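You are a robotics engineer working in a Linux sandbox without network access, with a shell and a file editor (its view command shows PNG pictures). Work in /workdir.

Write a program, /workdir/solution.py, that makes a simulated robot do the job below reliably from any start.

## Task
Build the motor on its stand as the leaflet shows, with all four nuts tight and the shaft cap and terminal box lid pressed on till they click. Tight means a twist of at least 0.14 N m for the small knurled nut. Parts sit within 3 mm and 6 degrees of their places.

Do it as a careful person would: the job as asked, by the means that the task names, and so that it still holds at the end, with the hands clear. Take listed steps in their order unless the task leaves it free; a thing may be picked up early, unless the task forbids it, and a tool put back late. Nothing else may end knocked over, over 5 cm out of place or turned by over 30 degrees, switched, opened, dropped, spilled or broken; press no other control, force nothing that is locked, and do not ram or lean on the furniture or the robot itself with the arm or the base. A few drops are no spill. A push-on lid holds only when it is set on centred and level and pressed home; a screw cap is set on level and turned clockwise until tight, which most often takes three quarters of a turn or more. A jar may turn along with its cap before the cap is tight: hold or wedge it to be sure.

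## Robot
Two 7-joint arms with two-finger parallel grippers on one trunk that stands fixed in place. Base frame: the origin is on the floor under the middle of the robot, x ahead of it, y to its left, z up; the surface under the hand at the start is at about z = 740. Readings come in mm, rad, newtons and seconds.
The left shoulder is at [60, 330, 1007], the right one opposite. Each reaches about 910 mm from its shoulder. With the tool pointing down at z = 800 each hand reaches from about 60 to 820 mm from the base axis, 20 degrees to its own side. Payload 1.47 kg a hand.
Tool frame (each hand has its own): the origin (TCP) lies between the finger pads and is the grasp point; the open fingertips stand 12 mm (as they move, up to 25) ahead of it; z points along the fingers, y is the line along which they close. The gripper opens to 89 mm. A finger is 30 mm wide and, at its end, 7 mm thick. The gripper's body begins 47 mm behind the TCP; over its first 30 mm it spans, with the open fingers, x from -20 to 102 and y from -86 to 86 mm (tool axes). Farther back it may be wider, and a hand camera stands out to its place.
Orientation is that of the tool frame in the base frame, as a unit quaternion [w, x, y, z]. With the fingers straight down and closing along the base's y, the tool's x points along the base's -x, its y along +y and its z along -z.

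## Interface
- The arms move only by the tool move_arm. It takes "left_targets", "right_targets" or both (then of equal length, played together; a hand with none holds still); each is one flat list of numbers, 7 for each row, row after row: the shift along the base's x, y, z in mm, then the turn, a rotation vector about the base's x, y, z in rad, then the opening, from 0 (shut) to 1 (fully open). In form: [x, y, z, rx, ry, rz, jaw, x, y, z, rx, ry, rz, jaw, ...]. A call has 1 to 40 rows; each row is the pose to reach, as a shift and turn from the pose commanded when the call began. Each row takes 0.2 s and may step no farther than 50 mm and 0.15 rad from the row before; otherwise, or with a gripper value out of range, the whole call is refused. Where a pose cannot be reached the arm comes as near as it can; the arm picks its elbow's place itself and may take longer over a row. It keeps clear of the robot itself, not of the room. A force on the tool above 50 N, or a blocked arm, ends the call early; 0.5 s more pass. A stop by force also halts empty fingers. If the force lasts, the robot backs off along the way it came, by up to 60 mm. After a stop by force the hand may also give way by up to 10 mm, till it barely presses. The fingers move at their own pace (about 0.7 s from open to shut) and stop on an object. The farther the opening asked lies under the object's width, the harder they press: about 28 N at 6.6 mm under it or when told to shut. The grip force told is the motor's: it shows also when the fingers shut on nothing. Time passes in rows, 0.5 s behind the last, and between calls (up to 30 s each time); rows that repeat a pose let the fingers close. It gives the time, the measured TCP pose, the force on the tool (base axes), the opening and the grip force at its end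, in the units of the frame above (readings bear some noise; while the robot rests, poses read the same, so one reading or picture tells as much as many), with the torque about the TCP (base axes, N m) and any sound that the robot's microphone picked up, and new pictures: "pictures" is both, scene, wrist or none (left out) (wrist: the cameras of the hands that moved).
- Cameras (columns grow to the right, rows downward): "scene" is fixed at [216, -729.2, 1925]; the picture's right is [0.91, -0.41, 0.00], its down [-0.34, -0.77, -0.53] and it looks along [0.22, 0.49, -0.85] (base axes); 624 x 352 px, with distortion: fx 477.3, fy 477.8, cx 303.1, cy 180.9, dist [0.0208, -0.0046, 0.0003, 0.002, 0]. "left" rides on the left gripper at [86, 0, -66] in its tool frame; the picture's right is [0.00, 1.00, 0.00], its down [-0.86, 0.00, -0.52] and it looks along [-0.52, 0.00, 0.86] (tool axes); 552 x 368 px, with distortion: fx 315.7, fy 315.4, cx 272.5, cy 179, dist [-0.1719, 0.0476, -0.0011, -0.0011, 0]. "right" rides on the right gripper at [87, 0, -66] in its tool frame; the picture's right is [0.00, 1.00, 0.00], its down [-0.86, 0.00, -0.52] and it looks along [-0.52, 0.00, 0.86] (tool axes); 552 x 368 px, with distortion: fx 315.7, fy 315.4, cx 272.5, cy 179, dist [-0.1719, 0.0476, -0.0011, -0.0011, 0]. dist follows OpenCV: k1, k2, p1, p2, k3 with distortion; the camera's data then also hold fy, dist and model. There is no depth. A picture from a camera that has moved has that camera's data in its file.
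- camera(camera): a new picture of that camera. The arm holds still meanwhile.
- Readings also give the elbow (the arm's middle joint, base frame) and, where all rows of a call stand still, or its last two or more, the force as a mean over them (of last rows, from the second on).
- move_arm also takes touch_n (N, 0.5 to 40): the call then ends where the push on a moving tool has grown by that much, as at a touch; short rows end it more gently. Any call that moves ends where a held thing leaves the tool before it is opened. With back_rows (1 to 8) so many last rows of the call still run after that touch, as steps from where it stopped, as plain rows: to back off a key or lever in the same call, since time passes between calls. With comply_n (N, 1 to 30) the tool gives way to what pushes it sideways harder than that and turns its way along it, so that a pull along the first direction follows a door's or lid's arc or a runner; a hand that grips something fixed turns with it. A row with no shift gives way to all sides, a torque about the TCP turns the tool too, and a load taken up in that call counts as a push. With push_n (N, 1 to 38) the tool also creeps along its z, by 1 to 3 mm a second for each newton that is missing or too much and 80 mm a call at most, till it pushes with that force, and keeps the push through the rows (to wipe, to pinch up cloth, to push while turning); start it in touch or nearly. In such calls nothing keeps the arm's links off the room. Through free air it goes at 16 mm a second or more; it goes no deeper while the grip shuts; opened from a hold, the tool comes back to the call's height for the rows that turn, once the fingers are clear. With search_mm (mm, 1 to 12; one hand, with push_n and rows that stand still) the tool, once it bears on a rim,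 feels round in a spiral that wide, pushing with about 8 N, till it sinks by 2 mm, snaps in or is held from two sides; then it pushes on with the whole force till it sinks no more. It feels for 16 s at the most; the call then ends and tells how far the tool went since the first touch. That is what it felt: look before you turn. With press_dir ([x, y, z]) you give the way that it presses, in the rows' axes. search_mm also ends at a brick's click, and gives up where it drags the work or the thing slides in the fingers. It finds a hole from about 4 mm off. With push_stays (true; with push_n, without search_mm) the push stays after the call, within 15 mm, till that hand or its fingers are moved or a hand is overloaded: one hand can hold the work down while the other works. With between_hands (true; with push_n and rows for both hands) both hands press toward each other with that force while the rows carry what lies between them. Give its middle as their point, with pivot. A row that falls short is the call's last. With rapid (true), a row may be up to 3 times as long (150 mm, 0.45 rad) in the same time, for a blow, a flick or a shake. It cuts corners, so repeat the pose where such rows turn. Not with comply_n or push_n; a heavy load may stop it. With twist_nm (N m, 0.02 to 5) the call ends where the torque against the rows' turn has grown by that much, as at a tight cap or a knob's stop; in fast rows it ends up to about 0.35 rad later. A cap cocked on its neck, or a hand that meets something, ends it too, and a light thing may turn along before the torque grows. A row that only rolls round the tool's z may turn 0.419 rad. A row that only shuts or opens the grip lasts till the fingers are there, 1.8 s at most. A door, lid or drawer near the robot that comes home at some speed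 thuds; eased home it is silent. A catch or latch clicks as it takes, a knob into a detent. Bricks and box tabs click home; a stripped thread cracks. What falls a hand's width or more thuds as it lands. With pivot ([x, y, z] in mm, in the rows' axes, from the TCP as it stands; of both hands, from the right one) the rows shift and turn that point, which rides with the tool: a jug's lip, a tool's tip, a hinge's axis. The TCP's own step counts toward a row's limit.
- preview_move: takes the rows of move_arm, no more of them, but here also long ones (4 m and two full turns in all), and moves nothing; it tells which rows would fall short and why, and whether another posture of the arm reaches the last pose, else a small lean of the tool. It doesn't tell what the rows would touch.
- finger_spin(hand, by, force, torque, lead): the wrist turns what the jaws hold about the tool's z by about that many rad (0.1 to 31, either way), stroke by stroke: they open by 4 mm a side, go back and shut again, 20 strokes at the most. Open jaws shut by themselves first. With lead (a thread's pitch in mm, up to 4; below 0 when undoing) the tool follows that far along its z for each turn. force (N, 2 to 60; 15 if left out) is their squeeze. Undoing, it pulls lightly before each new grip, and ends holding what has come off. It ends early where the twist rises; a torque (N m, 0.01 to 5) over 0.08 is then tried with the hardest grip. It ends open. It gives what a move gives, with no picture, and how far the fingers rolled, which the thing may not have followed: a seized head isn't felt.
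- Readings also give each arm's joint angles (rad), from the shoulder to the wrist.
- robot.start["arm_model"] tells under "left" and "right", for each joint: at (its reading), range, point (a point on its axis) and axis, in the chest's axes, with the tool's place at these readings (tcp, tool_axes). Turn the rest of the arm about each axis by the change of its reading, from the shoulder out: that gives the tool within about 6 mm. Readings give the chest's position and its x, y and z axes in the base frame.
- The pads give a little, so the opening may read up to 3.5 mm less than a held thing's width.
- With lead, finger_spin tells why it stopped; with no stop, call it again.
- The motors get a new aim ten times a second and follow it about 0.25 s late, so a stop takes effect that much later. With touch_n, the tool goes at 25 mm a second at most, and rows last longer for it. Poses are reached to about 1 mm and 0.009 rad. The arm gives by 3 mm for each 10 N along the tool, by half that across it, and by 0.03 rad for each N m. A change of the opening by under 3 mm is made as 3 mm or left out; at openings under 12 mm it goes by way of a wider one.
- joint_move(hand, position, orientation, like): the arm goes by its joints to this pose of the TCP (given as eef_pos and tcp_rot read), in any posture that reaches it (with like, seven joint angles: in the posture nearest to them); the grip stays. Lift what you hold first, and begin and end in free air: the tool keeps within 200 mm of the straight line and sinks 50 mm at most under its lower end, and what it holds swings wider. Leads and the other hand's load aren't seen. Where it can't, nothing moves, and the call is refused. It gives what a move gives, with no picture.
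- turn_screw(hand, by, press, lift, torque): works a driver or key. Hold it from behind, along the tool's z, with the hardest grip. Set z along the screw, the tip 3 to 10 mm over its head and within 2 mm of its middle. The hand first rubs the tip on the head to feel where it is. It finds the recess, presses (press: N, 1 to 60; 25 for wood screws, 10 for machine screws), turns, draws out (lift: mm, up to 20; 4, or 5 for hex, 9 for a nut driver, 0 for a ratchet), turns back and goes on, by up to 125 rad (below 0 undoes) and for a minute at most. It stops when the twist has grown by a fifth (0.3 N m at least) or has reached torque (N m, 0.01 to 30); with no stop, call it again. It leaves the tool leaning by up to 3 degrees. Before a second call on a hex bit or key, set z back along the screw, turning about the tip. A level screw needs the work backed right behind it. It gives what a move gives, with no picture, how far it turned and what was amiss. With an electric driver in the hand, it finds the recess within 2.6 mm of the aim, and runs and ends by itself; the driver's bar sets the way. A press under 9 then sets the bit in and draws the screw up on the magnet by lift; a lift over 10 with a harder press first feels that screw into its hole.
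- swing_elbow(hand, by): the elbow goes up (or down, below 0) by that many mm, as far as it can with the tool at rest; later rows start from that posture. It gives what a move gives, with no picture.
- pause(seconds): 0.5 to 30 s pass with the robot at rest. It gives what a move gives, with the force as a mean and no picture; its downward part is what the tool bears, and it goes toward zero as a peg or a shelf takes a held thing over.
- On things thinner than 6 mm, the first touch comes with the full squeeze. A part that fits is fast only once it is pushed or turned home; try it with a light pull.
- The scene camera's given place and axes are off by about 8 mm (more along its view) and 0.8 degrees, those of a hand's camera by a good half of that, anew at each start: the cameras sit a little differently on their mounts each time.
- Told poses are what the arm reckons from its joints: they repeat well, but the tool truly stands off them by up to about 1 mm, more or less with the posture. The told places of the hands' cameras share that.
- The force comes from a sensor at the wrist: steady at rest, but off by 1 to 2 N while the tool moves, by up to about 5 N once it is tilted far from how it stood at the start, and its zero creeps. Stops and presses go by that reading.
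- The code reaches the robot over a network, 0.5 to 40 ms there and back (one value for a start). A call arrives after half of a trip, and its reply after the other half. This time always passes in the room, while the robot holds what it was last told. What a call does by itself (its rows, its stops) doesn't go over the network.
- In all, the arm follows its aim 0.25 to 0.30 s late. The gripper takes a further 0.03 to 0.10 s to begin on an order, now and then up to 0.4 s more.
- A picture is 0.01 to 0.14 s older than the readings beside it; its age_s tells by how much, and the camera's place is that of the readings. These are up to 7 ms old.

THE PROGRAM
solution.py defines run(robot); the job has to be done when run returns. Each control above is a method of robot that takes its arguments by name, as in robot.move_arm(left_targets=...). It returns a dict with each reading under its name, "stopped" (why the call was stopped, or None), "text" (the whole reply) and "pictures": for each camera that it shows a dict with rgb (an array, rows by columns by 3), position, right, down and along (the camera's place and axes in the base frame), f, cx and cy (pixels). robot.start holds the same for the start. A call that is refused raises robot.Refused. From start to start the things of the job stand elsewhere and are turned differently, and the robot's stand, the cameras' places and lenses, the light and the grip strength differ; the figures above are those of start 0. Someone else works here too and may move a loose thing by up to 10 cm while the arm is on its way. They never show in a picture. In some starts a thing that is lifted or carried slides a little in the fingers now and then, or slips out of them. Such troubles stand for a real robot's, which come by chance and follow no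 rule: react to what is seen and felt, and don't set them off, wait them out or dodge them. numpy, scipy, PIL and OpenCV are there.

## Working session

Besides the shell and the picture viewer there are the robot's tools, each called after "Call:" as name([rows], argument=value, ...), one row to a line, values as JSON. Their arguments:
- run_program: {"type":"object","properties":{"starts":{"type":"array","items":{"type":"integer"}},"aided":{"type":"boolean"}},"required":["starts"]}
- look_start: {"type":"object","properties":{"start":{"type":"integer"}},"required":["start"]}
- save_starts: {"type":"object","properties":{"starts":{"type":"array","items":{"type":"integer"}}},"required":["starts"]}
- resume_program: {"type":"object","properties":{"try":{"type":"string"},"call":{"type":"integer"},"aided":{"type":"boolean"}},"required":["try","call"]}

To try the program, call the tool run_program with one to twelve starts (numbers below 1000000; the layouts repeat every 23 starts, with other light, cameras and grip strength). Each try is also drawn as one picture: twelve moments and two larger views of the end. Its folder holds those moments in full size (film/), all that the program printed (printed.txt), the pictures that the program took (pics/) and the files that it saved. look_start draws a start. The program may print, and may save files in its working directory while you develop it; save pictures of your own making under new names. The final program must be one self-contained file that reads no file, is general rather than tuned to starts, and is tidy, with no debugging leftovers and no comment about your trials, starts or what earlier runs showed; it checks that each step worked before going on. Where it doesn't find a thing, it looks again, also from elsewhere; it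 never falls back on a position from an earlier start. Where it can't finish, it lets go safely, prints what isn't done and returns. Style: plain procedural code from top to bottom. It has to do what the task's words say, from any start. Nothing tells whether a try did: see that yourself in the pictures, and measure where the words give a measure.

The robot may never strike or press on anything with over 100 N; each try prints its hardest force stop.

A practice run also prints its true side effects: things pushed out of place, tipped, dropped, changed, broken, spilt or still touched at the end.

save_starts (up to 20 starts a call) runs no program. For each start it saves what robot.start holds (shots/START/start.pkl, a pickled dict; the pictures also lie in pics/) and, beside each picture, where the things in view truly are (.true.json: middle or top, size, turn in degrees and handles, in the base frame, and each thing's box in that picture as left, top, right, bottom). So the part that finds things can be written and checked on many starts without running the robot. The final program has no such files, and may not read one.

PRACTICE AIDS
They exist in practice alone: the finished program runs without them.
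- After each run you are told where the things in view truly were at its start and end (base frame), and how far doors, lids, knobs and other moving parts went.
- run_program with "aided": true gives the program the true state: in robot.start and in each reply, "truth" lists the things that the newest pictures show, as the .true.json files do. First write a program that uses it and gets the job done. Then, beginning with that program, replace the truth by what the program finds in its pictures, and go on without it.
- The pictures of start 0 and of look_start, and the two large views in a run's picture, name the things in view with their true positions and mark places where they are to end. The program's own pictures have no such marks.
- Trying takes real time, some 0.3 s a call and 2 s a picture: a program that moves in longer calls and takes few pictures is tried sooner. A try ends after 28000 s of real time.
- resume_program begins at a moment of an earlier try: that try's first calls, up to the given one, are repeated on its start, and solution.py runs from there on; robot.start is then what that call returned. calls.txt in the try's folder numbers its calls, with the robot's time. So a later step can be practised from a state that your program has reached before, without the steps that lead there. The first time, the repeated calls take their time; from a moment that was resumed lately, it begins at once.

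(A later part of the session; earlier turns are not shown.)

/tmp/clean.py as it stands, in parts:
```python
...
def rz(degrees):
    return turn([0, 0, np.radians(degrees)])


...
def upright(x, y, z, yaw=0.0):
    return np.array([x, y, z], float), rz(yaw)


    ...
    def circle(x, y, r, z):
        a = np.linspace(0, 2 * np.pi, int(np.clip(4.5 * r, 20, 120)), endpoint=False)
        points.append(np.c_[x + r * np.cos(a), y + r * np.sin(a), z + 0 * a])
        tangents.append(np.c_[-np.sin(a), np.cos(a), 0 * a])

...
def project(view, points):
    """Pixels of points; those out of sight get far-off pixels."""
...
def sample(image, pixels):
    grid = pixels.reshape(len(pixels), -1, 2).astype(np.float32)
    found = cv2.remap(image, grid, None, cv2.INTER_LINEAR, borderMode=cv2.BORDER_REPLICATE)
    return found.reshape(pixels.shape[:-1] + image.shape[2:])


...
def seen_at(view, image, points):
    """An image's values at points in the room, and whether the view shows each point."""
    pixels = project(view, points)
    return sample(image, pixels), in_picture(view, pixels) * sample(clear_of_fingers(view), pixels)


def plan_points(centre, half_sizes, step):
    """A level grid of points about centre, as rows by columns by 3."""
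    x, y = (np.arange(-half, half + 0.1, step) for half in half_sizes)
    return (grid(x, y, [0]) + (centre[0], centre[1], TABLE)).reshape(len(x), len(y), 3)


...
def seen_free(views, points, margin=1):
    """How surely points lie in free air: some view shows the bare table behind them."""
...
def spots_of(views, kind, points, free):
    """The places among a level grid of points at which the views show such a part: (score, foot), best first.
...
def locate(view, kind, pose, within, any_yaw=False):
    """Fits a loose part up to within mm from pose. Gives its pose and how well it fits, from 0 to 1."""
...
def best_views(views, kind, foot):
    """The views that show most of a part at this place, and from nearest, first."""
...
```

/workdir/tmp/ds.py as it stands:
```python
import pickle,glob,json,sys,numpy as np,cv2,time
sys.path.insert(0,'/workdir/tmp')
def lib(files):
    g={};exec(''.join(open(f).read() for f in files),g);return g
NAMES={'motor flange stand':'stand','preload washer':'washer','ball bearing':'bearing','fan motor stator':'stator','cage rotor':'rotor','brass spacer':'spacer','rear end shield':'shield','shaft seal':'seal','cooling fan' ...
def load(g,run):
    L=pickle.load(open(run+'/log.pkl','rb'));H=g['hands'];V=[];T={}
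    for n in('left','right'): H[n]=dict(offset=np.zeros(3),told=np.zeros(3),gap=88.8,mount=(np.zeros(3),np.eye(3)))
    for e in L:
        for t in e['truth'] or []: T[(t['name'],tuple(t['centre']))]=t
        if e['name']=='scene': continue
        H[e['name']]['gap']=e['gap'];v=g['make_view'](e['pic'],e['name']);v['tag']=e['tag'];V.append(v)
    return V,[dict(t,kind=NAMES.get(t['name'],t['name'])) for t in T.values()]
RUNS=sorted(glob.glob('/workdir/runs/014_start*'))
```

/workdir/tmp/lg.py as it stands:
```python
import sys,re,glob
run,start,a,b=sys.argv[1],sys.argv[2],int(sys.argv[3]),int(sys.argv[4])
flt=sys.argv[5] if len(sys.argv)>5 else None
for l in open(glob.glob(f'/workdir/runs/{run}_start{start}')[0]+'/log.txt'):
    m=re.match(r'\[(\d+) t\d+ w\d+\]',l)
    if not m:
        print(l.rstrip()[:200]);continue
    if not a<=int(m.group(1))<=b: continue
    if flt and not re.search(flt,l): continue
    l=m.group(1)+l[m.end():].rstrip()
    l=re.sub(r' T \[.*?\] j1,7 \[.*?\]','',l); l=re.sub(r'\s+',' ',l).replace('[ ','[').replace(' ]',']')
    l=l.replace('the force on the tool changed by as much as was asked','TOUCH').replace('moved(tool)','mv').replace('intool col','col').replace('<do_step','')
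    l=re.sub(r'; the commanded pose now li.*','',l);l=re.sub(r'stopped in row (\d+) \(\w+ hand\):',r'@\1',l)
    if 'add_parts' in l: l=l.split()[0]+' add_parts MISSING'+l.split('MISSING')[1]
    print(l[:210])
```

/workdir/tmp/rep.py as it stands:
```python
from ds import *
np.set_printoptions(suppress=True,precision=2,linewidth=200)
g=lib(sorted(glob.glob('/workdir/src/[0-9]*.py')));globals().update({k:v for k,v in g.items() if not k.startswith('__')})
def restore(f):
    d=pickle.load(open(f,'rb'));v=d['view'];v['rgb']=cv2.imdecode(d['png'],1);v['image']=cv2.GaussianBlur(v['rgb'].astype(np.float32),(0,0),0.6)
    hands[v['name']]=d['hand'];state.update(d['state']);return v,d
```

View /workdir/tmp/o.jpg

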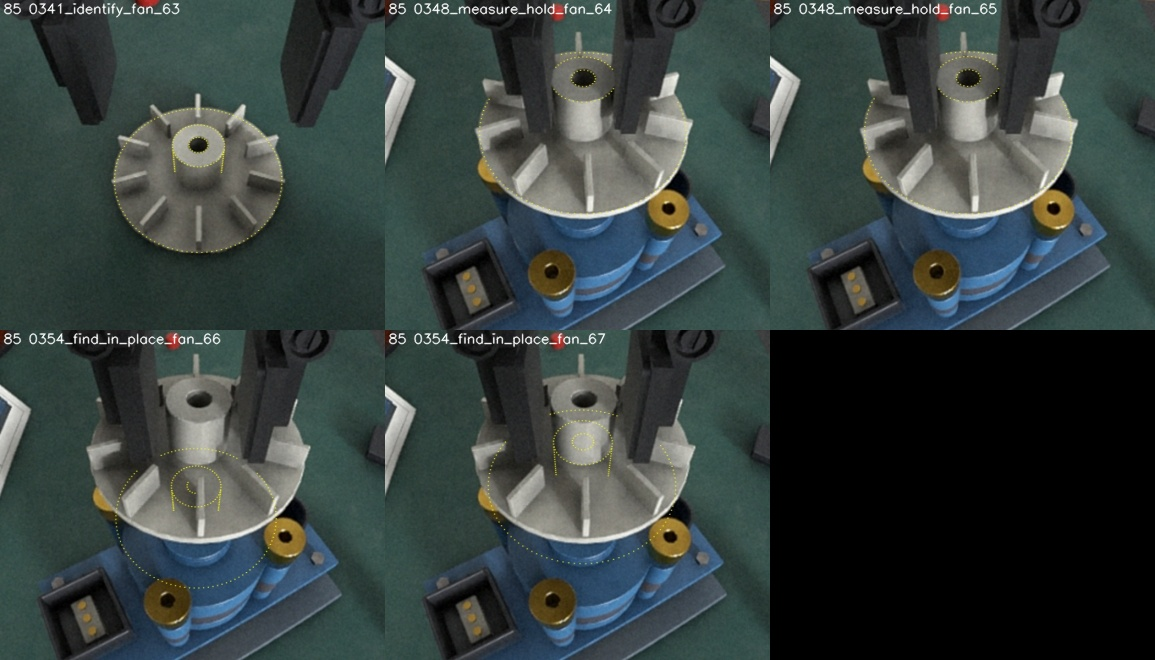

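```bash
cd /workdir/tmp; cat > t8.py <<'E'
from rep import *
ims=[]
for f,P in (('021_start85/dbg/0348',None),('021_start85/dbg/0341',upright(640.6,-145.9,740))):
    v,d=restore(f'/workdir/runs/{f}.pkl');yaw=[t['yaw'] for t in d['truth'] if t['name']=='cooling fan'][0]
    P=P or upright(604.3,38.1,916.6)
    best=[]
    for n in (9,10,11):
      for y0 in np.arange(0,360/n,2):
        for r0 in (22,24,26,28):
          for h in (12,14,16,18):
            sh=[];
            pts=np.array([[r,w,h] for r in np.linspace(r0+1,38,6) for w in(-.9,.9)]);
            sc=0
            for k in range(n):
                R=rz(y0+k*360/n);u=project(v,pts@R.T*[1,1,1]+P[0]);u2=project(v,(pts*[1,0,1])@R.T+P[0])
                sc+=sample(v['image'],u2).mean()
                e=project(v,np.array([[r0-1.5,0,h],[r0+.5,0,h]])@R.T+P[0]);s=sample(v['image'],e).mean(1);sc+=.3*(s[1]-s[0])
            best.append((sc/n,n,y0,r0,h))
    best.sort(reverse=True);print(np.array(best[:4]),yaw)
    _,n,y0,r0,h=best[0];im=cv2.resize(v['rgb'][:,:,::-1],None,fx=3,fy=3,interpolation=cv2.INTER_CUBIC)
    for k in range(n):
        u=project(v,np.array([[r0,0,3],[r0,0,h],[39.5,0,h],[39.5,0,3]])@rz(y0+k*360/n).T+P[0])
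        cv2.polylines(im,[((u+.5)*3*16).astype(np.int32)],False,(0,255,255),1,cv2.LINE_AA,4)
    ims.append(im[::-1,::-1][150:800,500:1150])
cv2.imwrite('o.jpg',np.hstack(ims))
E
python3 t8.py; cd ..; python3 tmp/lg.py 021 59 255 350 '\*\*|!!|identify|left the' | grep -v 'look_near\|follow_up\|\*\* approach\|\*\* grasp\|set_in$' | sed 's/np.float64//g' | cut -c1-180
```

```text
[[132.95  10.    22.    28.    12.  ]
 [130.48  10.    22.    24.    12.  ]
 [128.48  10.    22.    26.    12.  ]
 [126.78  10.    22.    28.    14.  ]] 57.0
[[173.39  10.     4.    24.    14.  ]
 [164.32  10.     4.    26.    14.  ]
 [163.32  10.     4.    28.    14.  ]
 [147.22  10.     4.    22.    14.  ]] 40.0
257 R travel<line_up 40 p [498.2 -151.3 848.5] tip 83.9 yaw -62/-0 gap 4.8 0N F [-0.2 -0.6 -0.1] @30 the held thing left the tool; the commanded pose is now the measured one
257 !! set_in TROUBLE the nut slipped out of the fingers
259 ** free_hands
263 add_parts MISSING ['nut']
263 ** stray_spots nut [[(489.0), (-179.0), (740.0)], [(511.0), (-169.0), (740.0)], [(595.0), (-43.0), (788.0)]]
265 identify nut q 0.86 col 1.00 mv [-3.6 13.7 -0.7] z 0.0 lean 0.0 yaw 0.0 at [497. -167.6] TRUE-est [-1. -0.4] z 0 tilt 0 yaw -141.0
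265 ** plan_grasp nut [497. -167.6 740.] -> right -45 0 True
267 identify nut q 0.84 col 1.00 mv [-0.3 -0.5 -0.] z 0.0 lean 0.0 yaw 0.0 at [496.9 -168.1] TRUE-est [-0.9 0.1] z 0 tilt 0 yaw -141.0
275 ** measure_hold held [-0.3 -0.1 37.3] level -0.2
279 ** lower nut foot 114.2
281 ** start_thread True foot 113.2
303 ** find_in_place nut 107.5 True fast True
303 ** plan_grasp nut [497. -168.1 740.] -> right -240 0 True
305 identify nut q 0.01 col 0.00 mv [1.4 15.6 0.] z 0.0 lean 0.0 yaw 0.0 at [484.2 -177.2] TRUE-est [34.8 148.2] z 108 tilt 0 yaw -123.0
310 add_parts MISSING ['nut']
310 ** stray_spots nut [[(669.0), (22.0), (740.0)], [(475.0), (-0.0), (740.0)], [(595.0), (-42.0), (788.0)], [
313 identify nut q 0.02 col 0.00 mv [-17. -6. -11.8] z 10.3 lean 90.0 yaw -101.9 at [687.8 20.1] TRUE-est [-102.7 -45.9] z 108 tilt 0 yaw -28.0
317 identify nut q 0.06 col 0.00 mv [-3.3 -19. -11.] z 10.3 lean 90.0 yaw 16.9 at [479.6 -19.2] TRUE-est [29.3 -12.9] z 108 tilt 0 yaw -123.0
319 identify nut q 0.39 col 0.58 mv [-15.2 11.8 -13.1] z 58.3 lean 90.0 yaw -108.6 at [614.2 -34.] TRUE-est [-27.8 7.9] z 108 tilt 0 yaw -28.0
321 identify nut q 0.87 col 1.00 mv [10.8 -9.9 0.9] z 109.0 lean 0.0 yaw 0.0 at [519.1 -28.7] TRUE-est [-0.1 -0.3] z 108 tilt 0 yaw -123.0
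321 ** plan_grasp nut [519.1 -28.7 849.] -> right -135 0 True
323 identify nut q 0.84 col 1.00 mv [1.5 -0.4 0.] z 109.0 lean 0.0 yaw 0.0 at [519.9 -27.3] TRUE-est [-0.9 -1.7] z 108 tilt 0 yaw -123.0
328 R rise<grasp 3 p [518.3 -26. 910.9] tip 146.2 yaw -135/0 gap 6.0 0N F [-0.2 -0.2 0.8] @3 the held thing left the tool; the commanded pose is now the measured one
328 !! grasp TROUBLE the nut slipped out of the fingers
330 ** free_hands
334 add_parts MISSING ['nut']
334 ** stray_spots nut [[(491.0), (18.0), (740.0)], [(479.0), (-76.0), (740.0)], [(471.0), (160.0), (740.0)], [np.float6
337 identify nut q 0.06 col 0.00 mv [-10.7 -14.7 -23.2] z 21.0 lean 180.0 yaw 180.0 at [506.4 4.8] TRUE-est [12.6 -33.8] z 108 tilt 0 yaw -123.0
341 identify nut q 0.10 col 0.00 mv [-11.9 6. -12.6] z 10.3 lean 90.0 yaw -95.5 at [493.5 -71.6] TRUE-est [26.5 53.1] z 108 tilt 0 yaw -123.0
344 identify nut q 0.37 col 0.97 mv [14.8 11.5 -7.9] z 10.3 lean 90.0 yaw 18.5 at [454.9 167.5] TRUE-est [62.2 -135.8] z 108 tilt 0 yaw -81.0
346 identify nut q 0.52 col 0.97 mv [1.8 4.7 -10.1] z 10.3 lean 90.0 yaw 98.3 at [607. 164.8] TRUE-est [-78.5 -140.2] z 108 tilt 0 yaw -81.0
346 ** plan_grasp nut [607. 164.8 750.3] -> left 278 30 False
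349 identify nut q 0.02 col 0.00 mv [-6.8 -12.7 3.9] z 10.3 lean 90.0 yaw 104.9 at [595.7 155.2] TRUE-est [-65.9 -130.4] z 108 tilt 0 yaw -81.0
```

View /workdir/tmp/o.jpg

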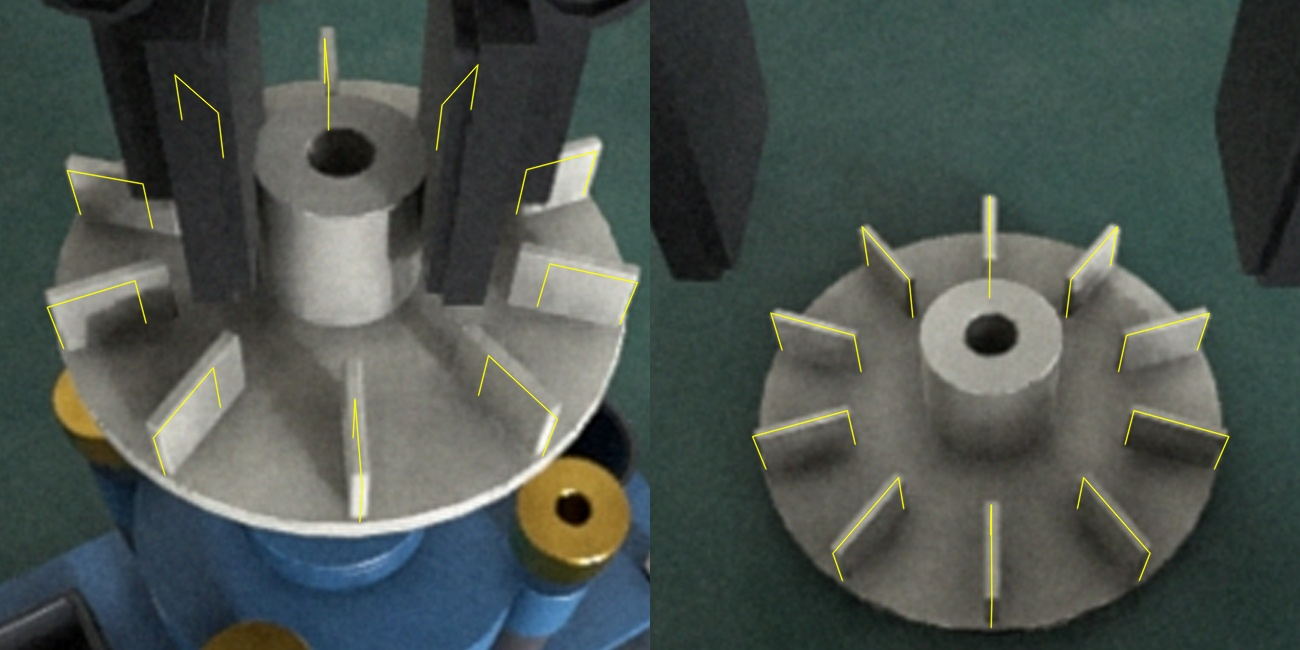

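```bash
cd /workdir; grep 'add_parts' runs/021_start59/log.txt | cut -c1-420 | head -4;  grep 'plan_grasp nut' runs/021_start59/log.txt | head -6 | cut -c1-100; python3 - <<'E'
import pickle,glob
for c in (263,265,267,275,303,305):
    d=pickle.load(open(f'/workdir/runs/021_start59/dbg/{c:04d}.pkl','rb'));print(c,d['who'],[(p['kind'],p['pose'][0].round(1).tolist()) for p in d['state']['parts'] if p['kind']=='nut'])
E
python3 tmp/lg.py 021 61 385 432 | grep -v 'settle<\|follow_stand<find' | cut -c1-170; grep -m2 'commanded pose now li' runs/021_start61/log.txt | cut -c150-420
```

```text
[35 t66 w188] ** add_parts stator[446. 432.] shield[ 480. -179.] rotor[633. 210.] fan[ 614. -329.] washer[472. 196.] lid[696. -36.] bearing[548. 145.] bearing[332. 182.] capacitor[381.  72.] nut[ 706. -121.] nut[ 500. -254.] nut[ 460. -380.] cap[ 700. -243.] seal[ 344. -246.] spacer[419. -94.] MISSING ['nut']
[57 t132 w299] ** add_parts stator[446. 432.] shield[ 480. -179.] rotor[633. 210.] fan[ 614. -329.] washer[472. 196.] lid[696. -36.] bearing[548. 145.] bearing[332. 182.] capacitor[381.  72.] nut[ 706. -121.] nut[ 500. -254.] nut[ 460. -380.] cap[ 700. -243.] seal[ 344. -246.] spacer[419. -94.] MISSING ['nut']
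[263 t554 w1552] ** add_parts fan[ 614. -329.] lid[696. -36.] capacitor[381.  72.] cap[ 700. -243.] seal[ 344. -246.] nut[ 497. -168.] MISSING ['nut']
[310 t674 w1898] ** add_parts fan[ 614. -329.] lid[696. -36.] capacitor[381.  72.] cap[ 700. -243.] seal[ 344. -246.] MISSING ['nut']
[179 t326 w789] ** plan_grasp nut [ 706.1 -120.8  740. ] -> right -30 0 True
[215 t423 w1152] ** plan_grasp nut [ 500.  -253.9  740. ] -> right -195 0 True
[248 t523 w1502] ** plan_grasp nut [ 460.5 -379.8  740. ] -> right -180 0 True
[265 t560 w1561] ** plan_grasp nut [ 497.  -167.6  740. ] -> right -45 0 True
[303 t655 w1871] ** plan_grasp nut [ 497.  -168.1  740. ] -> right -240 0 True
[321 t703 w1940] ** plan_grasp nut [519.1 -28.7 849. ] -> right -135 0 True
263 look_at<look_near []
265 look_at<review [('nut', [497.0, -168.1, 740.0])]
267 approach<bring [('nut', [497.0, -168.1, 740.0]), ('nut', [497.0, -167.6, 740.0])]
275 line_up<set_in [('nut', [497.0, -168.1, 740.0])]
303 find_in_place<follow_up [('nut', [497.0, -168.1, 740.0])]
305 approach<bring [('nut', [497.0, -168.1, 740.0])]
385 fit measure_hold<line_up lid q 0.43 n 101 mv [0.2 0. -0.] z 91.3 lean 0.2 yaw 169.3 at [572.9 -22.8]
385 fit measure_hold<line_up lid q 0.77 n 101 mv [0.1 -0. 0.2] z 92.1 lean 0.5 yaw 169.3 at [572.9 -22.7]
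385 ** measure_hold held [1.3 -0. 30.] level 9.9
385 fit follow_stand<line_up stand q 0.76 n 452 mv [-0.8 -1.6 0.1] z 0.0 lean 0.0 yaw -100.6 at [588.6 55.1] TRUE-est [-1.2 -1.] z 0 tilt 0 yaw -100.0
385 fit follow_stand<line_up stand q 0.77 n 452 mv [0.3 -0.8 -0.] z 0.0 lean 0.0 yaw -100.5 at [588.6 55.1] TRUE-est [-1.2 -1.1] z 0 tilt 0 yaw -100.0
388 L lower<feel_in 5 p [573.3 -26.3 841.7] tip 78.5 yaw 80/10 gap 46.0 27N F [0.3 0.2 -0.2] @5 TOUCH
388 ** lower lid foot 72.0
389 L lower<press_home 3 p [573.3 -26.3 841.7] tip 78.5 yaw 80/10 gap 46.0 28N F [0.3 1.2 2.] @3 TOUCH
389 ** lower lid foot 72.0
390 L lower<press_home 3 p [573.4 -26.4 841.6] tip 78.4 yaw 80/10 gap 46.0 28N F [0.7 0.2 0.4] @3 TOUCH
390 ** lower lid foot 71.9
391 L lower<press_home 3 p [573.4 -26.3 841.6] tip 78.4 yaw 80/10 gap 46.0 28N F [-7.4 7.5 19.3]
391 ** lower lid foot 71.9
392 L rise<set_in 3 p [573.4 -26.4 841.6] tip 78.4 yaw 80/10 gap 46.0 28N F [3.6 -2.2 -5.7]
393 L travel<line_up 2 p [573.3 -26.6 864.5] tip 101.3 yaw 79/10 gap 46.0 28N F [-0.1 0.6 -0.4]
394 fit measure_hold<line_up lid q 0.82 n 101 mv [0.2 -0. -0.] z 94.6 lean 0.3 yaw 169.1 at [573.8 -22.3]
394 fit measure_hold<line_up lid q 0.82 n 101 mv [0.1 -0. 0.1] z 94.5 lean 0.4 yaw 169.0 at [573.9 -22.2]
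394 ** measure_hold held [1.5 -0.1 30.] level 9.9
394 fit follow_stand<line_up stand q 0.80 n 465 mv [0.3 0.4 -0.1] z 0.0 lean 0.0 yaw -100.8 at [588.1 54.8] TRUE-est [-0.7 -0.8] z 0 tilt 0 yaw -101.0
394 fit follow_stand<line_up stand q 0.80 n 465 mv [0.2 -0.5 -0.] z 0.0 lean 0.0 yaw -100.8 at [588.1 54.8] TRUE-est [-0.7 -0.8] z 0 tilt 0 yaw -101.0
396 L lower<feel_in 5 p [573.1 -26.5 844.1] tip 80.9 yaw 79/10 gap 46.0 28N F [-0.4 1. -0.6] @5 TOUCH
396 ** lower lid foot 74.2
397 L lower<press_home 4 p [572.8 -26.2 842.] tip 78.8 yaw 79/10 gap 46.0 28N F [-0.2 1.1 0.8] @4 TOUCH
397 ** lower lid foot 72.1
398 L lower<press_home 3 p [572.9 -26.3 841.9] tip 78.7 yaw 79/10 gap 46.0 28N F [0.5 0.4 0.3] @3 TOUCH
398 ** lower lid foot 72.0
399 L lower<press_home 3 p [573. -26.2 841.8] tip 78.6 yaw 79/10 gap 46.0 28N F [-8.9 7.5 19.4]
399 ** lower lid foot 71.9
400 L rise<set_in 3 p [572.9 -26.3 841.9] tip 78.7 yaw 79/10 gap 46.0 28N F [1.6 -2.9 -6.9]
401 L travel<line_up 2 p [573.9 -26.8 865.1] tip 101.9 yaw 79/10 gap 46.0 29N F [0. 0.5 -0.4]
402 fit measure_hold<line_up lid q 0.80 n 101 mv [-0. -0. 0.] z 95.1 lean 0.4 yaw 169.0 at [574.6 -22.6]
402 fit measure_hold<line_up lid q 0.81 n 101 mv [0. -0. -0.] z 95.1 lean 0.5 yaw 169.0 at [574.6 -22.6]
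402 ** measure_hold held [1.5 -0.1 30.] level 9.9
402 fit follow_stand<line_up stand q 0.82 n 468 mv [-0. 0. 0.] z 0.0 lean 0.0 yaw -100.9 at [588.1 54.9] TRUE-est [-0.7 -0.8] z 0 tilt 0 yaw -101.0
402 fit follow_stand<line_up stand q 0.82 n 468 mv [-0. 0. 0.] z 0.0 lean 0.0 yaw -100.9 at [588.1 54.9] TRUE-est [-0.7 -0.8] z 0 tilt 0 yaw -101.0
404 L lower<feel_in 5 p [572.4 -26.1 842.5] tip 79.3 yaw 79/10 gap 46.0 27N F [0.1 0.7 0.4] @5 TOUCH
404 ** lower lid foot 72.5
405 L lower<press_home 4 p [572.4 -26.1 842.4] tip 79.2 yaw 79/10 gap 46.0 28N F [-0.1 0.6 0.3] @4 TOUCH
405 ** lower lid foot 72.4
406 L lower<press_home 3 p [572.5 -26.4 842.] tip 78.8 yaw 79/10 gap 46.0 28N F [0.1 0.3 -0.5] @3 TOUCH
406 ** lower lid foot 72.0
407 L lower<press_home 3 p [572.5 -26.3 841.7] tip 78.5 yaw 79/10 gap 46.0 28N F [-8.1 7.8 18.6]
407 ** lower lid foot 71.7
408 L rise<set_in 3 p [572.5 -26.4 841.8] tip 78.6 yaw 79/10 gap 46.0 28N F [3. -2.4 -7.]
409 L travel<line_up 2 p [572.4 -26.2 864.1] tip 100.9 yaw 79/10 gap 46.0 28N F [-0.4 0.8 -0.2]
410 fit measure_hold<line_up lid q 0.77 n 101 mv [-0.1 0. 0.] z 94.1 lean 0.4 yaw 168.6 at [573.3 -21.9]
410 fit measure_hold<line_up lid q 0.77 n 101 mv [0. 0. -0.1] z 94.1 lean 0.4 yaw 168.6 at [573.3 -22.]
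410 ** measure_hold held [1.4 -0.1 30.] level 9.9
410 fit follow_stand<line_up stand q 0.83 n 466 mv [0.1 0.2 -0.] z 0.0 lean 0.0 yaw -101.1 at [587.9 54.8] TRUE-est [-0.5 -0.8] z 0 tilt 0 yaw -101.0
410 fit follow_stand<line_up stand q 0.82 n 466 mv [0.1 0.2 -0.] z 0.0 lean 0.0 yaw -101.2 at [587.9 54.8] TRUE-est [-0.5 -0.8] z 0 tilt 0 yaw -101.0
412 L lower<feel_in 5 p [572.2 -26.4 842.4] tip 79.2 yaw 79/10 gap 46.0 28N F [0. 0.7 0.8] @5 TOUCH
412 ** lower lid foot 72.4
413 L lower<press_home 3 p [572.2 -26.5 842.] tip 78.8 yaw 79/10 gap 46.0 27N F [1.1 -0.1 -0.4] @3 TOUCH
413 ** lower lid foot 72.0
414 L lower<press_home 3 p [572. -26.3 841.7] tip 78.5 yaw 79/10 gap 46.0 28N F [-0.3 0.2 -0.6] @3 TOUCH
414 ** lower lid foot 71.7
415 L lower<press_home 3 p [572. -26.2 841.5] tip 78.3 yaw 79/10 gap 46.0 28N F [-9. 7.9 19.9]
415 ** lower lid foot 71.5
416 L rise<set_in 3 p [571.9 -26.3 841.6] tip 78.4 yaw 79/10 gap 46.0 28N F [3. -2.3 -6.9]
416 !! set_in TROUBLE the lid doesn't go in
416 ** plan_set_down [516. -144. 740.] tilt 0 yaw 75
417 L travel<set_down 15 p [514.4 -148.1 805.] tip 41.8 yaw 75/10 gap 46.0 28N F [-0.2 0.4 -0.4]
419 L lower<set_down 10 p [514.5 -149. 770.7] tip 7.5 yaw 75/10 gap 46.0 28N F [0.1 0.4 0.3] @9 TOUCH
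419 ** lower lid foot 0.7
420 L open_fingers<set_down 2 p [514.9 -147.8 770.5] tip 8.5 yaw 75/10 gap 54.1 0N F [0. 0.4 0.2]
421 L rise<set_down 4 p [514.9 -148.5 811.2] tip 49.2 yaw 75/10 gap 54.1 0N F [-0.1 0.7 -0.1]
421 ** set_down
421 ** free_hands
421 ** plan_grasp lid [516. -144. 740.] -> right -285 0 True
422 L travel<park 20 p [399.4 419.8 1059.8] tip 297.8 yaw 136/0 gap 54.1 0N F [-0.1 0.2 0.]
423 R travel<approach 16 p [516.1 -143.9 807.8] tip 47.0 yaw -285/0 gap 60.3 0N F [-0.1 -0.1 0.4]
424 identify lid q 0.42 col 1.00 mv [0.5 -0.1 -0.] z 0.0 lean 0.0 yaw 165.2 at [515.9 -144.5]
424 ** approach
425 R grasp<bring 1 p [515.9 -143.9 806.9] tip 45.2 yaw -285/0 gap 55.6 0N F [0.3 -0.6 0.4]
427 R grasp<bring 1 p [515.7 -144.5 771.1] tip 9.4 yaw -285/0 gap 55.6 0N F [-0.1 -0.7 -0.2]
428 R grasp<bring 2 p [515.6 -144.5 771.2] tip 8.0 yaw -285/0 gap 46.0 28N F [-0.3 -0.8 0.5]
429 R rise<grasp 3 p [516. -144.7 795.7] tip 32.5 yaw -285/0 gap 46.0 28N F [0.3 -1.1 0.2]
429 ** grasp
430 R travel<line_up 15 p [573. -22.5 862.3] tip 99.1 yaw -281/0 gap 46.0 28N F [0.2 -0.9 0.]
431 fit measure_hold<line_up lid q 0.43 n 101 mv [-0.4 0. -0.] z 90.9 lean 0.3 yaw 168.7 at [572.8 -21.9]
431 fit measure_hold<line_up lid q 0.51 n 100 mv [-0.1 0. -0.2] z 91.6 lean 0.4 yaw 168.8 at [572.8 -22.2]
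431 ** measure_hold held [0.3 0. 31.8] level 0.1
431 fit follow_stand<line_up stand q 0.72 n 417 mv [-0.1 2.1 0.] z 0.0 lean 0.0 yaw -101.0 at [585.8 55.4] TRUE-est [0.6 -1.3] z 0 tilt 0 yaw -101.0
431 fit follow_stand<line_up stand q 0.71 n 417 mv [-0.5 0.3 0.] z 0.0 lean 0.0 yaw -100.9 at [585.7 55.4] TRUE-est [0.7 -1.3] z 0 tilt 0 yaw -101.0
topped in row 4 (right hand): the force on the tool changed by as much as was asked; the commanded pose now lies on the row's line, as far along as the tool got
topped in row 3 (right hand): the force on the tool changed by as much as was asked; the commanded pose now lies on the row's line, as far along as the tool got
```

```bash
cd /workdir/tmp; grep -n 'heard' ../runs/021_start61/log.txt | cut -c1-60; python3 lg.py 021 61 432 438 lower | cut -c1-150; cat > t9.py <<'E'
from rep import *
run,last=sys.argv[1],int(sys.argv[2]);kind=sys.argv[3];P=np.array([float(sys.argv[4]),float(sys.argv[5]),740])
V=[]
for f in sorted(glob.glob(f'/workdir/runs/{run}/dbg/*.pkl')):
    if int(f[-8:-4])<=last: v,d=restore(f);V.append(v)
pts=plan_points(P,(60,60),2.0);free=seen_free(V,pts,0)
print([(round(s,2),p) for s,p in spots_of(V,kind,pts,free)])
ims=[]
for v in best_views(V,kind,P)[:6]:
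    pose,q=locate(v,kind,upright(*P),14,True);print(round(q,2),pose[0],seen_at(v,v['image'],P[None])[1],end='; ')
    u=project(v,P[None]+(0,0,10))[0].astype(int);im=v['rgb'][:,:,::-1].copy();cv2.circle(im,tuple(map(int,u)),20,(0,255,255),1);ims.append(cv2.resize(im,None,fx=.7,fy=.7))
cv2.imwrite('o.jpg',np.vstack([np.hstack(ims[:3]),np.hstack(ims[3:])]))
E
python3 t9.py 021_start59 57 nut 521 -456
```

```text
581:[370 t796 w2349] R lower<press_home 3 p [588.2  54.8 921
704:[437 t900 w2628] R lower<press_home 3 p [571.3 -21.7 841
436 R lower<feel_in 5 p [571.2 -21.5 842.2] tip 79.0 yaw -281/0 gap 46.0 28N F [-0.2 -0.6 1.] @5 TOUCH
436 ** lower lid foot 70.8
437 R lower<press_home 3 p [571.3 -21.7 841.2] tip 78.0 yaw -281/0 gap 46.0 28N F [1.4 -0.5 -1.3] heard: snap | @3 TOUCH
437 ** lower lid foot 69.8
[(np.float32(0.32), array([ 523., -450.,  740.]))]
0.27 [ 522.51 -455.46  740.  ] [1.]; 0.29 [ 522.21 -455.95  740.  ] [1.]; 0.32 [ 523.42 -456.27  740.  ] [1.]; 0.88 [ 523.53 -456.21  740.  ] [1.]; 0.81 [ 523.25 -455.73  740.  ] [1.]; 0.0 [ 521. -456.  740.] [0.]; 
```

View /workdir/tmp/o.jpg

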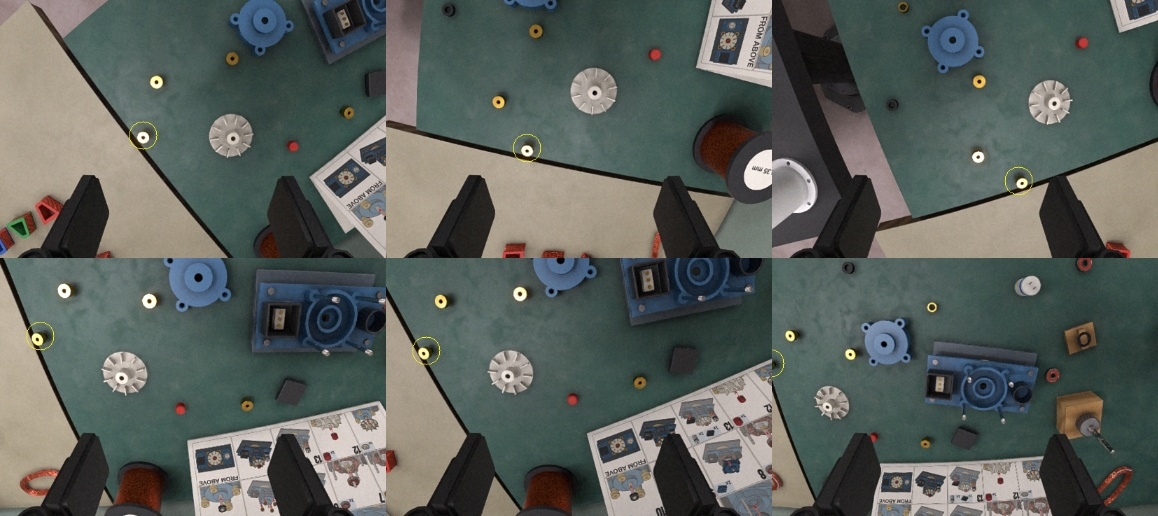

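```bash
cd /workdir; ls; wc -l src/*.py; ls runs | tail -20
```

```text
__pycache__
pics
runs
shots
solution.py
src
start0
tmp
   15 src/00_head.py
  129 src/10_geometry.py
   78 src/20_models.py
  220 src/30_motion.py
  177 src/40_vision.py
  233 src/50_finding.py
  203 src/60_survey.py
  172 src/70_planning.py
  298 src/80_handling.py
   89 src/90_job.py
  108 src/dev.py
 1722 total
017_start51
017_start52
017_start53
017_start54
017_start58
018_start52
019_start50
020_start51
021_start55
021_start56
021_start57
021_start59
021_start60
021_start61
021_start63
021_start64
021_start72
021_start77
021_start81
021_start85
```

```bash
cd /workdir/src; cat 00_head.py 10_geometry.py 20_models.py
```

```text
"""Builds the fan motor on its stand in the order of the leaflet.

The hand cameras find the parts and are calibrated on the stand. Each part is measured
where it lies, again in the fingers, set in by touch, and checked before the next one.
Lengths are in mm and angles in degrees; a part's frame has its origin under its middle.
"""
from collections import namedtuple
from contextlib import suppress
from functools import lru_cache

import cv2
import numpy as np
from scipy import ndimage
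from scipy.spatial.transform import Rotation

# ---------------------------------------------------------------- geometry

def unit(v):
    return v / (np.linalg.norm(v, axis=-1, keepdims=True) + 1e-12)


def turn(vector):
    return Rotation.from_rotvec(vector).as_matrix()


def turn_vector(R):
    return Rotation.from_matrix(R).as_rotvec()


def rz(degrees):
    return turn([0, 0, np.radians(degrees)])


def heading(v):
    return np.degrees(np.arctan2(v[1], v[0]))


def wrap(angle, period=360.0):
    return (angle + period / 2) % period - period / 2


def apart(a, b):
    """How far two places lie apart in plan."""
    return np.linalg.norm(np.subtract(a, b)[..., :2], axis=-1)


def grid(*ranges):
    """All combinations of the given values, one per row."""
    return np.stack(np.meshgrid(*ranges, indexing="ij"), -1).reshape(-1, len(ranges)).astype(float)


def lean_of(R):
    """Angle between a frame's z and the vertical, in degrees."""
    return np.degrees(np.arccos(np.clip(R[2, 2], -1, 1)))


def tool_axes(yaw, pitch):
    """Fingers down at pitch 0; a positive pitch swings them away from the camera's side."""
    return rz(yaw) @ turn([0, -np.radians(pitch), 0]) @ np.diag([-1.0, 1.0, -1.0])


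def compose(a, b):
    """A pose is (place, axes). This is b, given in the frame a."""
    return a[0] + a[1] @ b[0], a[1] @ b[1]


def invert(a):
    return -a[1].T @ a[0], a[1].T


def upright(x, y, z, yaw=0.0):
    return np.array([x, y, z], float), rz(yaw)


def tube(inner, outer, low, high, edges="tbis", x=0.0, y=0.0):
    """Solid of a model. Edges that show: t top, b bottom, i inner top, j inner bottom, s sides."""
    return "tube", edges, (x, y, inner, outer, low, high)


def box(x0, x1, y0, y1, low, high, edges="tbs"):
    return "box", edges, (x0, x1, y0, y1, low, high)


def outline(model, eye):
    """Points and tangents along a model's edges, as seen from eye (model frame)."""
    points, tangents = [np.zeros((0, 3))], [np.zeros((0, 3))]

    def circle(x, y, r, z):
        a = np.linspace(0, 2 * np.pi, int(np.clip(4.5 * r, 20, 120)), endpoint=False)
        points.append(np.c_[x + r * np.cos(a), y + r * np.sin(a), z + 0 * a])
        tangents.append(np.c_[-np.sin(a), np.cos(a), 0 * a])

    def line(a, b):
        a, b = np.array(a), np.array(b)
        length = np.linalg.norm(b - a)
        end = min(2 / length, 0.33)
        t = np.linspace(end, 1 - end, int(np.clip(length / 1.6, 2, 70)))[:, None]
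        points.append(a + (b - a) * t)
        tangents.append((b - a) / length + 0 * t)

    for kind, edges, size in model:
        if kind == "tube":
            x, y, inner, outer, low, high = size
            for letter, r, z in (("t", outer, high), ("b", outer, low), ("i", inner, high), ("j", inner, low)):
                if letter in edges and r > 0:
                    circle(x, y, r, z)
            if "s" in edges:
                toward = np.arctan2(eye[1] - y, eye[0] - x)
                side = np.arccos(min(1, outer / (np.hypot(eye[0] - x, eye[1] - y) + 1e-6)))
                for a in (toward - side, toward + side):
                    at = x + outer * np.cos(a), y + outer * np.sin(a)
                    line((*at, low), (*at, high))
        else:
            x0, x1, y0, y1, low, high = size
            corners = (x0, y0), (x1, y0), (x1, y1), (x0, y1)
            for a, b in zip(corners, corners[1:] + corners[:1]):
                for letter, one, two in (("t", (*a, high), (*b, high)), ("b", (*a, low), (*b, low)),
                                         ("s", (*a, low), (*a, high))):
                    if letter in edges:
                        line(one, two)
    return np.vstack(points), np.vstack(tangents)


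def hidden(model, pose, points, eye, slack=0.15):
    """Which points a model at this pose hides from the eye (base frame)."""
    start = (points - pose[0]) @ pose[1]
    way = (eye - pose[0]) @ pose[1] - start
    way[abs(way) < 1e-9] = 1e-9
    hit = np.zeros(len(points), bool)
    for kind, _, size in model:
        if kind == "tube":
            x, y, inner, outer, low, high = size
            a, b = (low - 0.01 - start[:, 2]) / way[:, 2], (high - slack - start[:, 2]) / way[:, 2]
            enter, leave = np.maximum(np.minimum(a, b), 0), np.minimum(np.maximum(a, b), 1)
            q, d = start[:, :2] - (x, y), way[:, :2]
            nearest = np.clip(-(q * d).sum(1) / (d * d).sum(1), enter, np.maximum(leave, enter))
            r = [np.linalg.norm(q + d * t[:, None], axis=1) for t in (nearest, enter, leave)]
            hit |= (leave > enter) & (r[0] < outer - slack) & ((np.maximum(r[1], r[2]) > inner + slack) | (inner == 0))
        else:
            a, b = (np.add(size[0::2], slack) - start) / way, (np.subtract(size[1::2], slack) - start) / way
            hit |= np.maximum(np.minimum(a, b).max(1), 0) < np.minimum(np.maximum(a, b).min(1), 1)
    return hit


# ---------------------------------------------------------------- the things of the job

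TABLE = 740.0
STUDS = [(32.1, 32.1), (-32.1, -32.1), (32.1, -32.1), (-32.1, 32.1)]
CUP_X, BOX_X = -69.25, 78.3

MODEL = {
    "stand": [box(-100, 100, -65, 65, 0, 11, "t"), box(-94.3, 104.2, -46.1, 46.1, 40.4, 48, "tb"),
              tube(15.15, 20, 48, 58, "ti"), tube(36.5, 41.05, 48, 64.1, "ti"),
              tube(15.25, 18.35, 48, 71.4, x=CUP_X), box(56, 100.6, -22.3, 22.3, 48, 76.2),
              box(57.8, 98.8, -20.5, 20.5, 76.1, 76.2, "t")]
             + [tube(0, 8, 48, 64.1, "t", x, y) for x, y in STUDS]
             + [tube(0, 2.7, 64.1, 117, "s", x, y) for x, y in STUDS],
    "washer": [tube(9.5, 14.4, 0, 2, "ti")],
    "washer rest": [box(-30, 30, -24, 24, -18, -10, "t"), box(-6.8, 6.8, -20, 20, -10, 0, "t")],
    "bearing": [tube(4.95, 15, 0, 8.9, "ti"), tube(7.7, 12.6, 8.89, 8.9, "ti")],
    "stator": [tube(22.5, 41.2, 12.3, 32.2, "tbs"), tube(23.8, 34.9, 32.2, 40, "ti"), tube(25, 33.5, 40, 43, ""),
               tube(25, 34, 0, 12.3, "")] + [tube(3.5, 9.05, 12.3, 32.2, "tbis", x, y) for x, y in STUDS],
    "rotor": [tube(0, 5, 0, 39.8, ""), tube(0, 20.3, 39.8, 64.7, "tbs"), tube(0, 18.9, 64.7, 67.7, "t"),
              tube(0, 7, 67.7, 80, "ts"), tube(0, 4.8, 80, 113, "s"), tube(0, 4, 113, 145, "s"),
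              tube(0, 2.8, 145, 146, "t")],
    "rotor holder": [tube(0, 56, -9, 41, "")],
    "spacer": [tube(5.55, 8.4, 0, 8, "tis")],
    "shield": [tube(0, 40.9, 0, 25, "tbs"), tube(5.5, 19.25, 25, 35.3)]
              + [tube(3.45, 9, 0, 24.8, "tbis", x, y) for x, y in STUDS],
    "nut": [tube(3, 10.3, 10.3, 21), tube(3, 5.35, 0, 10.3, "")],
    "seal": [tube(5, 10.35, 0, 8)],
    "fan": [tube(0, 39.5, 0, 3, "t"), tube(4, 10.9, 3, 24.2, "tis")],
    "cap": [tube(4, 9, 0, 13.3, "tbs"), tube(0, 7.4, 13.3, 15, "t")],
    "lid": [box(-22.6, 22.6, -22.6, 22.6, 6, 15.5), box(-20, 20, -20, 20, 0, 6, "")],
    "capacitor": [tube(0, 15.1, 0, 55.2, "tbs"), tube(0, 15.1, 36.2, 46, "tb"), tube(0, 7, 55.2, 63, "")],
}

# What a part lies on at first, if not on the table, and how high its foot is there.
SUPPORT = {"washer": ("washer rest", 18.0), "rotor": ("rotor holder", 9.0)}
SQUARE = ("stator", "shield", "lid")

# radius, height: its size. width, tips: the fingers' gap on it and their tips' height over its foot.
# squeeze: how far the fingers close under that gap. pitch: the most that the hand may slant when setting it in.
# tilts: the other ways in which it can come to rest. waist: where on its axis it is gripped then.
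Part = namedtuple("Part", "radius height width tips squeeze pitch tilts waist", defaults=((), 0.0))
PARTS = {
    "stator": Part(50, 43, 82.0, 15.0, 15, 0),
    "shield": Part(50, 35, 38.5, 27.0, 15, 0),
    "rotor": Part(45, 146, 8.0, 115.0, 15, 60, (90,), 121.0),
    "fan": Part(40, 24, 21.8, 14.0, 15, 0),
    "washer": Part(30, 2, 28.8, -3.0, 15, 10),
    "lid": Part(28, 16, 45.2, 7.5, 15, 10),
    "bearing": Part(15, 9, 30.0, 4.0, 15, 0),
    "capacitor": Part(15, 63, 30.2, 42.0, 15, 10, (90,), 32.0),
    "nut": Part(10, 21, 20.6, 12.0, 15, 0, (90, 180), 15.6),
    "cap": Part(9, 15, 18.0, 3.0, 15, 0, (90, 180), 7.0),
    "seal": Part(10, 8, 20.7, 1.5, 4, 0, (90,), 4.0),
    "spacer": Part(8, 8, 16.8, 1.2, 15, 0, (90,), 4.0),
}

# The leaflet's steps. x, y, seat: where the part's foot ends, in the stand's frame. hover: the foot's
# height for lining up. caught: its height once it is surely in. push: in N. yaws: of the hand against the stand.
Step = namedtuple("Step", "kind x y seat hover caught push yaws")
QUARTERS, ANY = range(0, 360, 90), range(0, 360, 15)
STEPS = [
    Step("washer", 0, 0, 48, 71, 65, 4, QUARTERS),
    Step("bearing", 0, 0, 50, 70, 57.2, 5, QUARTERS),
    Step("stator", 0, 0, 52, 126, 58, 8, (0, 180)),
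    Step("rotor", 0, 0, 17, 103, 45, 5, ANY),
    Step("spacer", 0, 0, 97, 174, 106, 5, ANY),
    Step("bearing", 0, 0, 105, 174, 113, 6, ANY),
    Step("shield", 0, 0, 84, 172, 92, 10, QUARTERS),
    *[Step("nut", x, y, 107.5, 127, 116.3, 4, ()) for x, y in STUDS],
    Step("seal", 0, 0, 119.3, 174, 126, 8, ANY),
    Step("fan", 0, 0, 130, 174, 145, 10, ANY),
    Step("cap", 0, 0, 154.5, 174, 161, 8, ANY),
    Step("lid", BOX_X, 0, 70, 88, 74.5, 8, (180,)),
    Step("capacitor", CUP_X, 0, 48, 83, 62, 8, (-15, 0, 15)),
]
FASTENED = ("nut", "cap", "lid")
```

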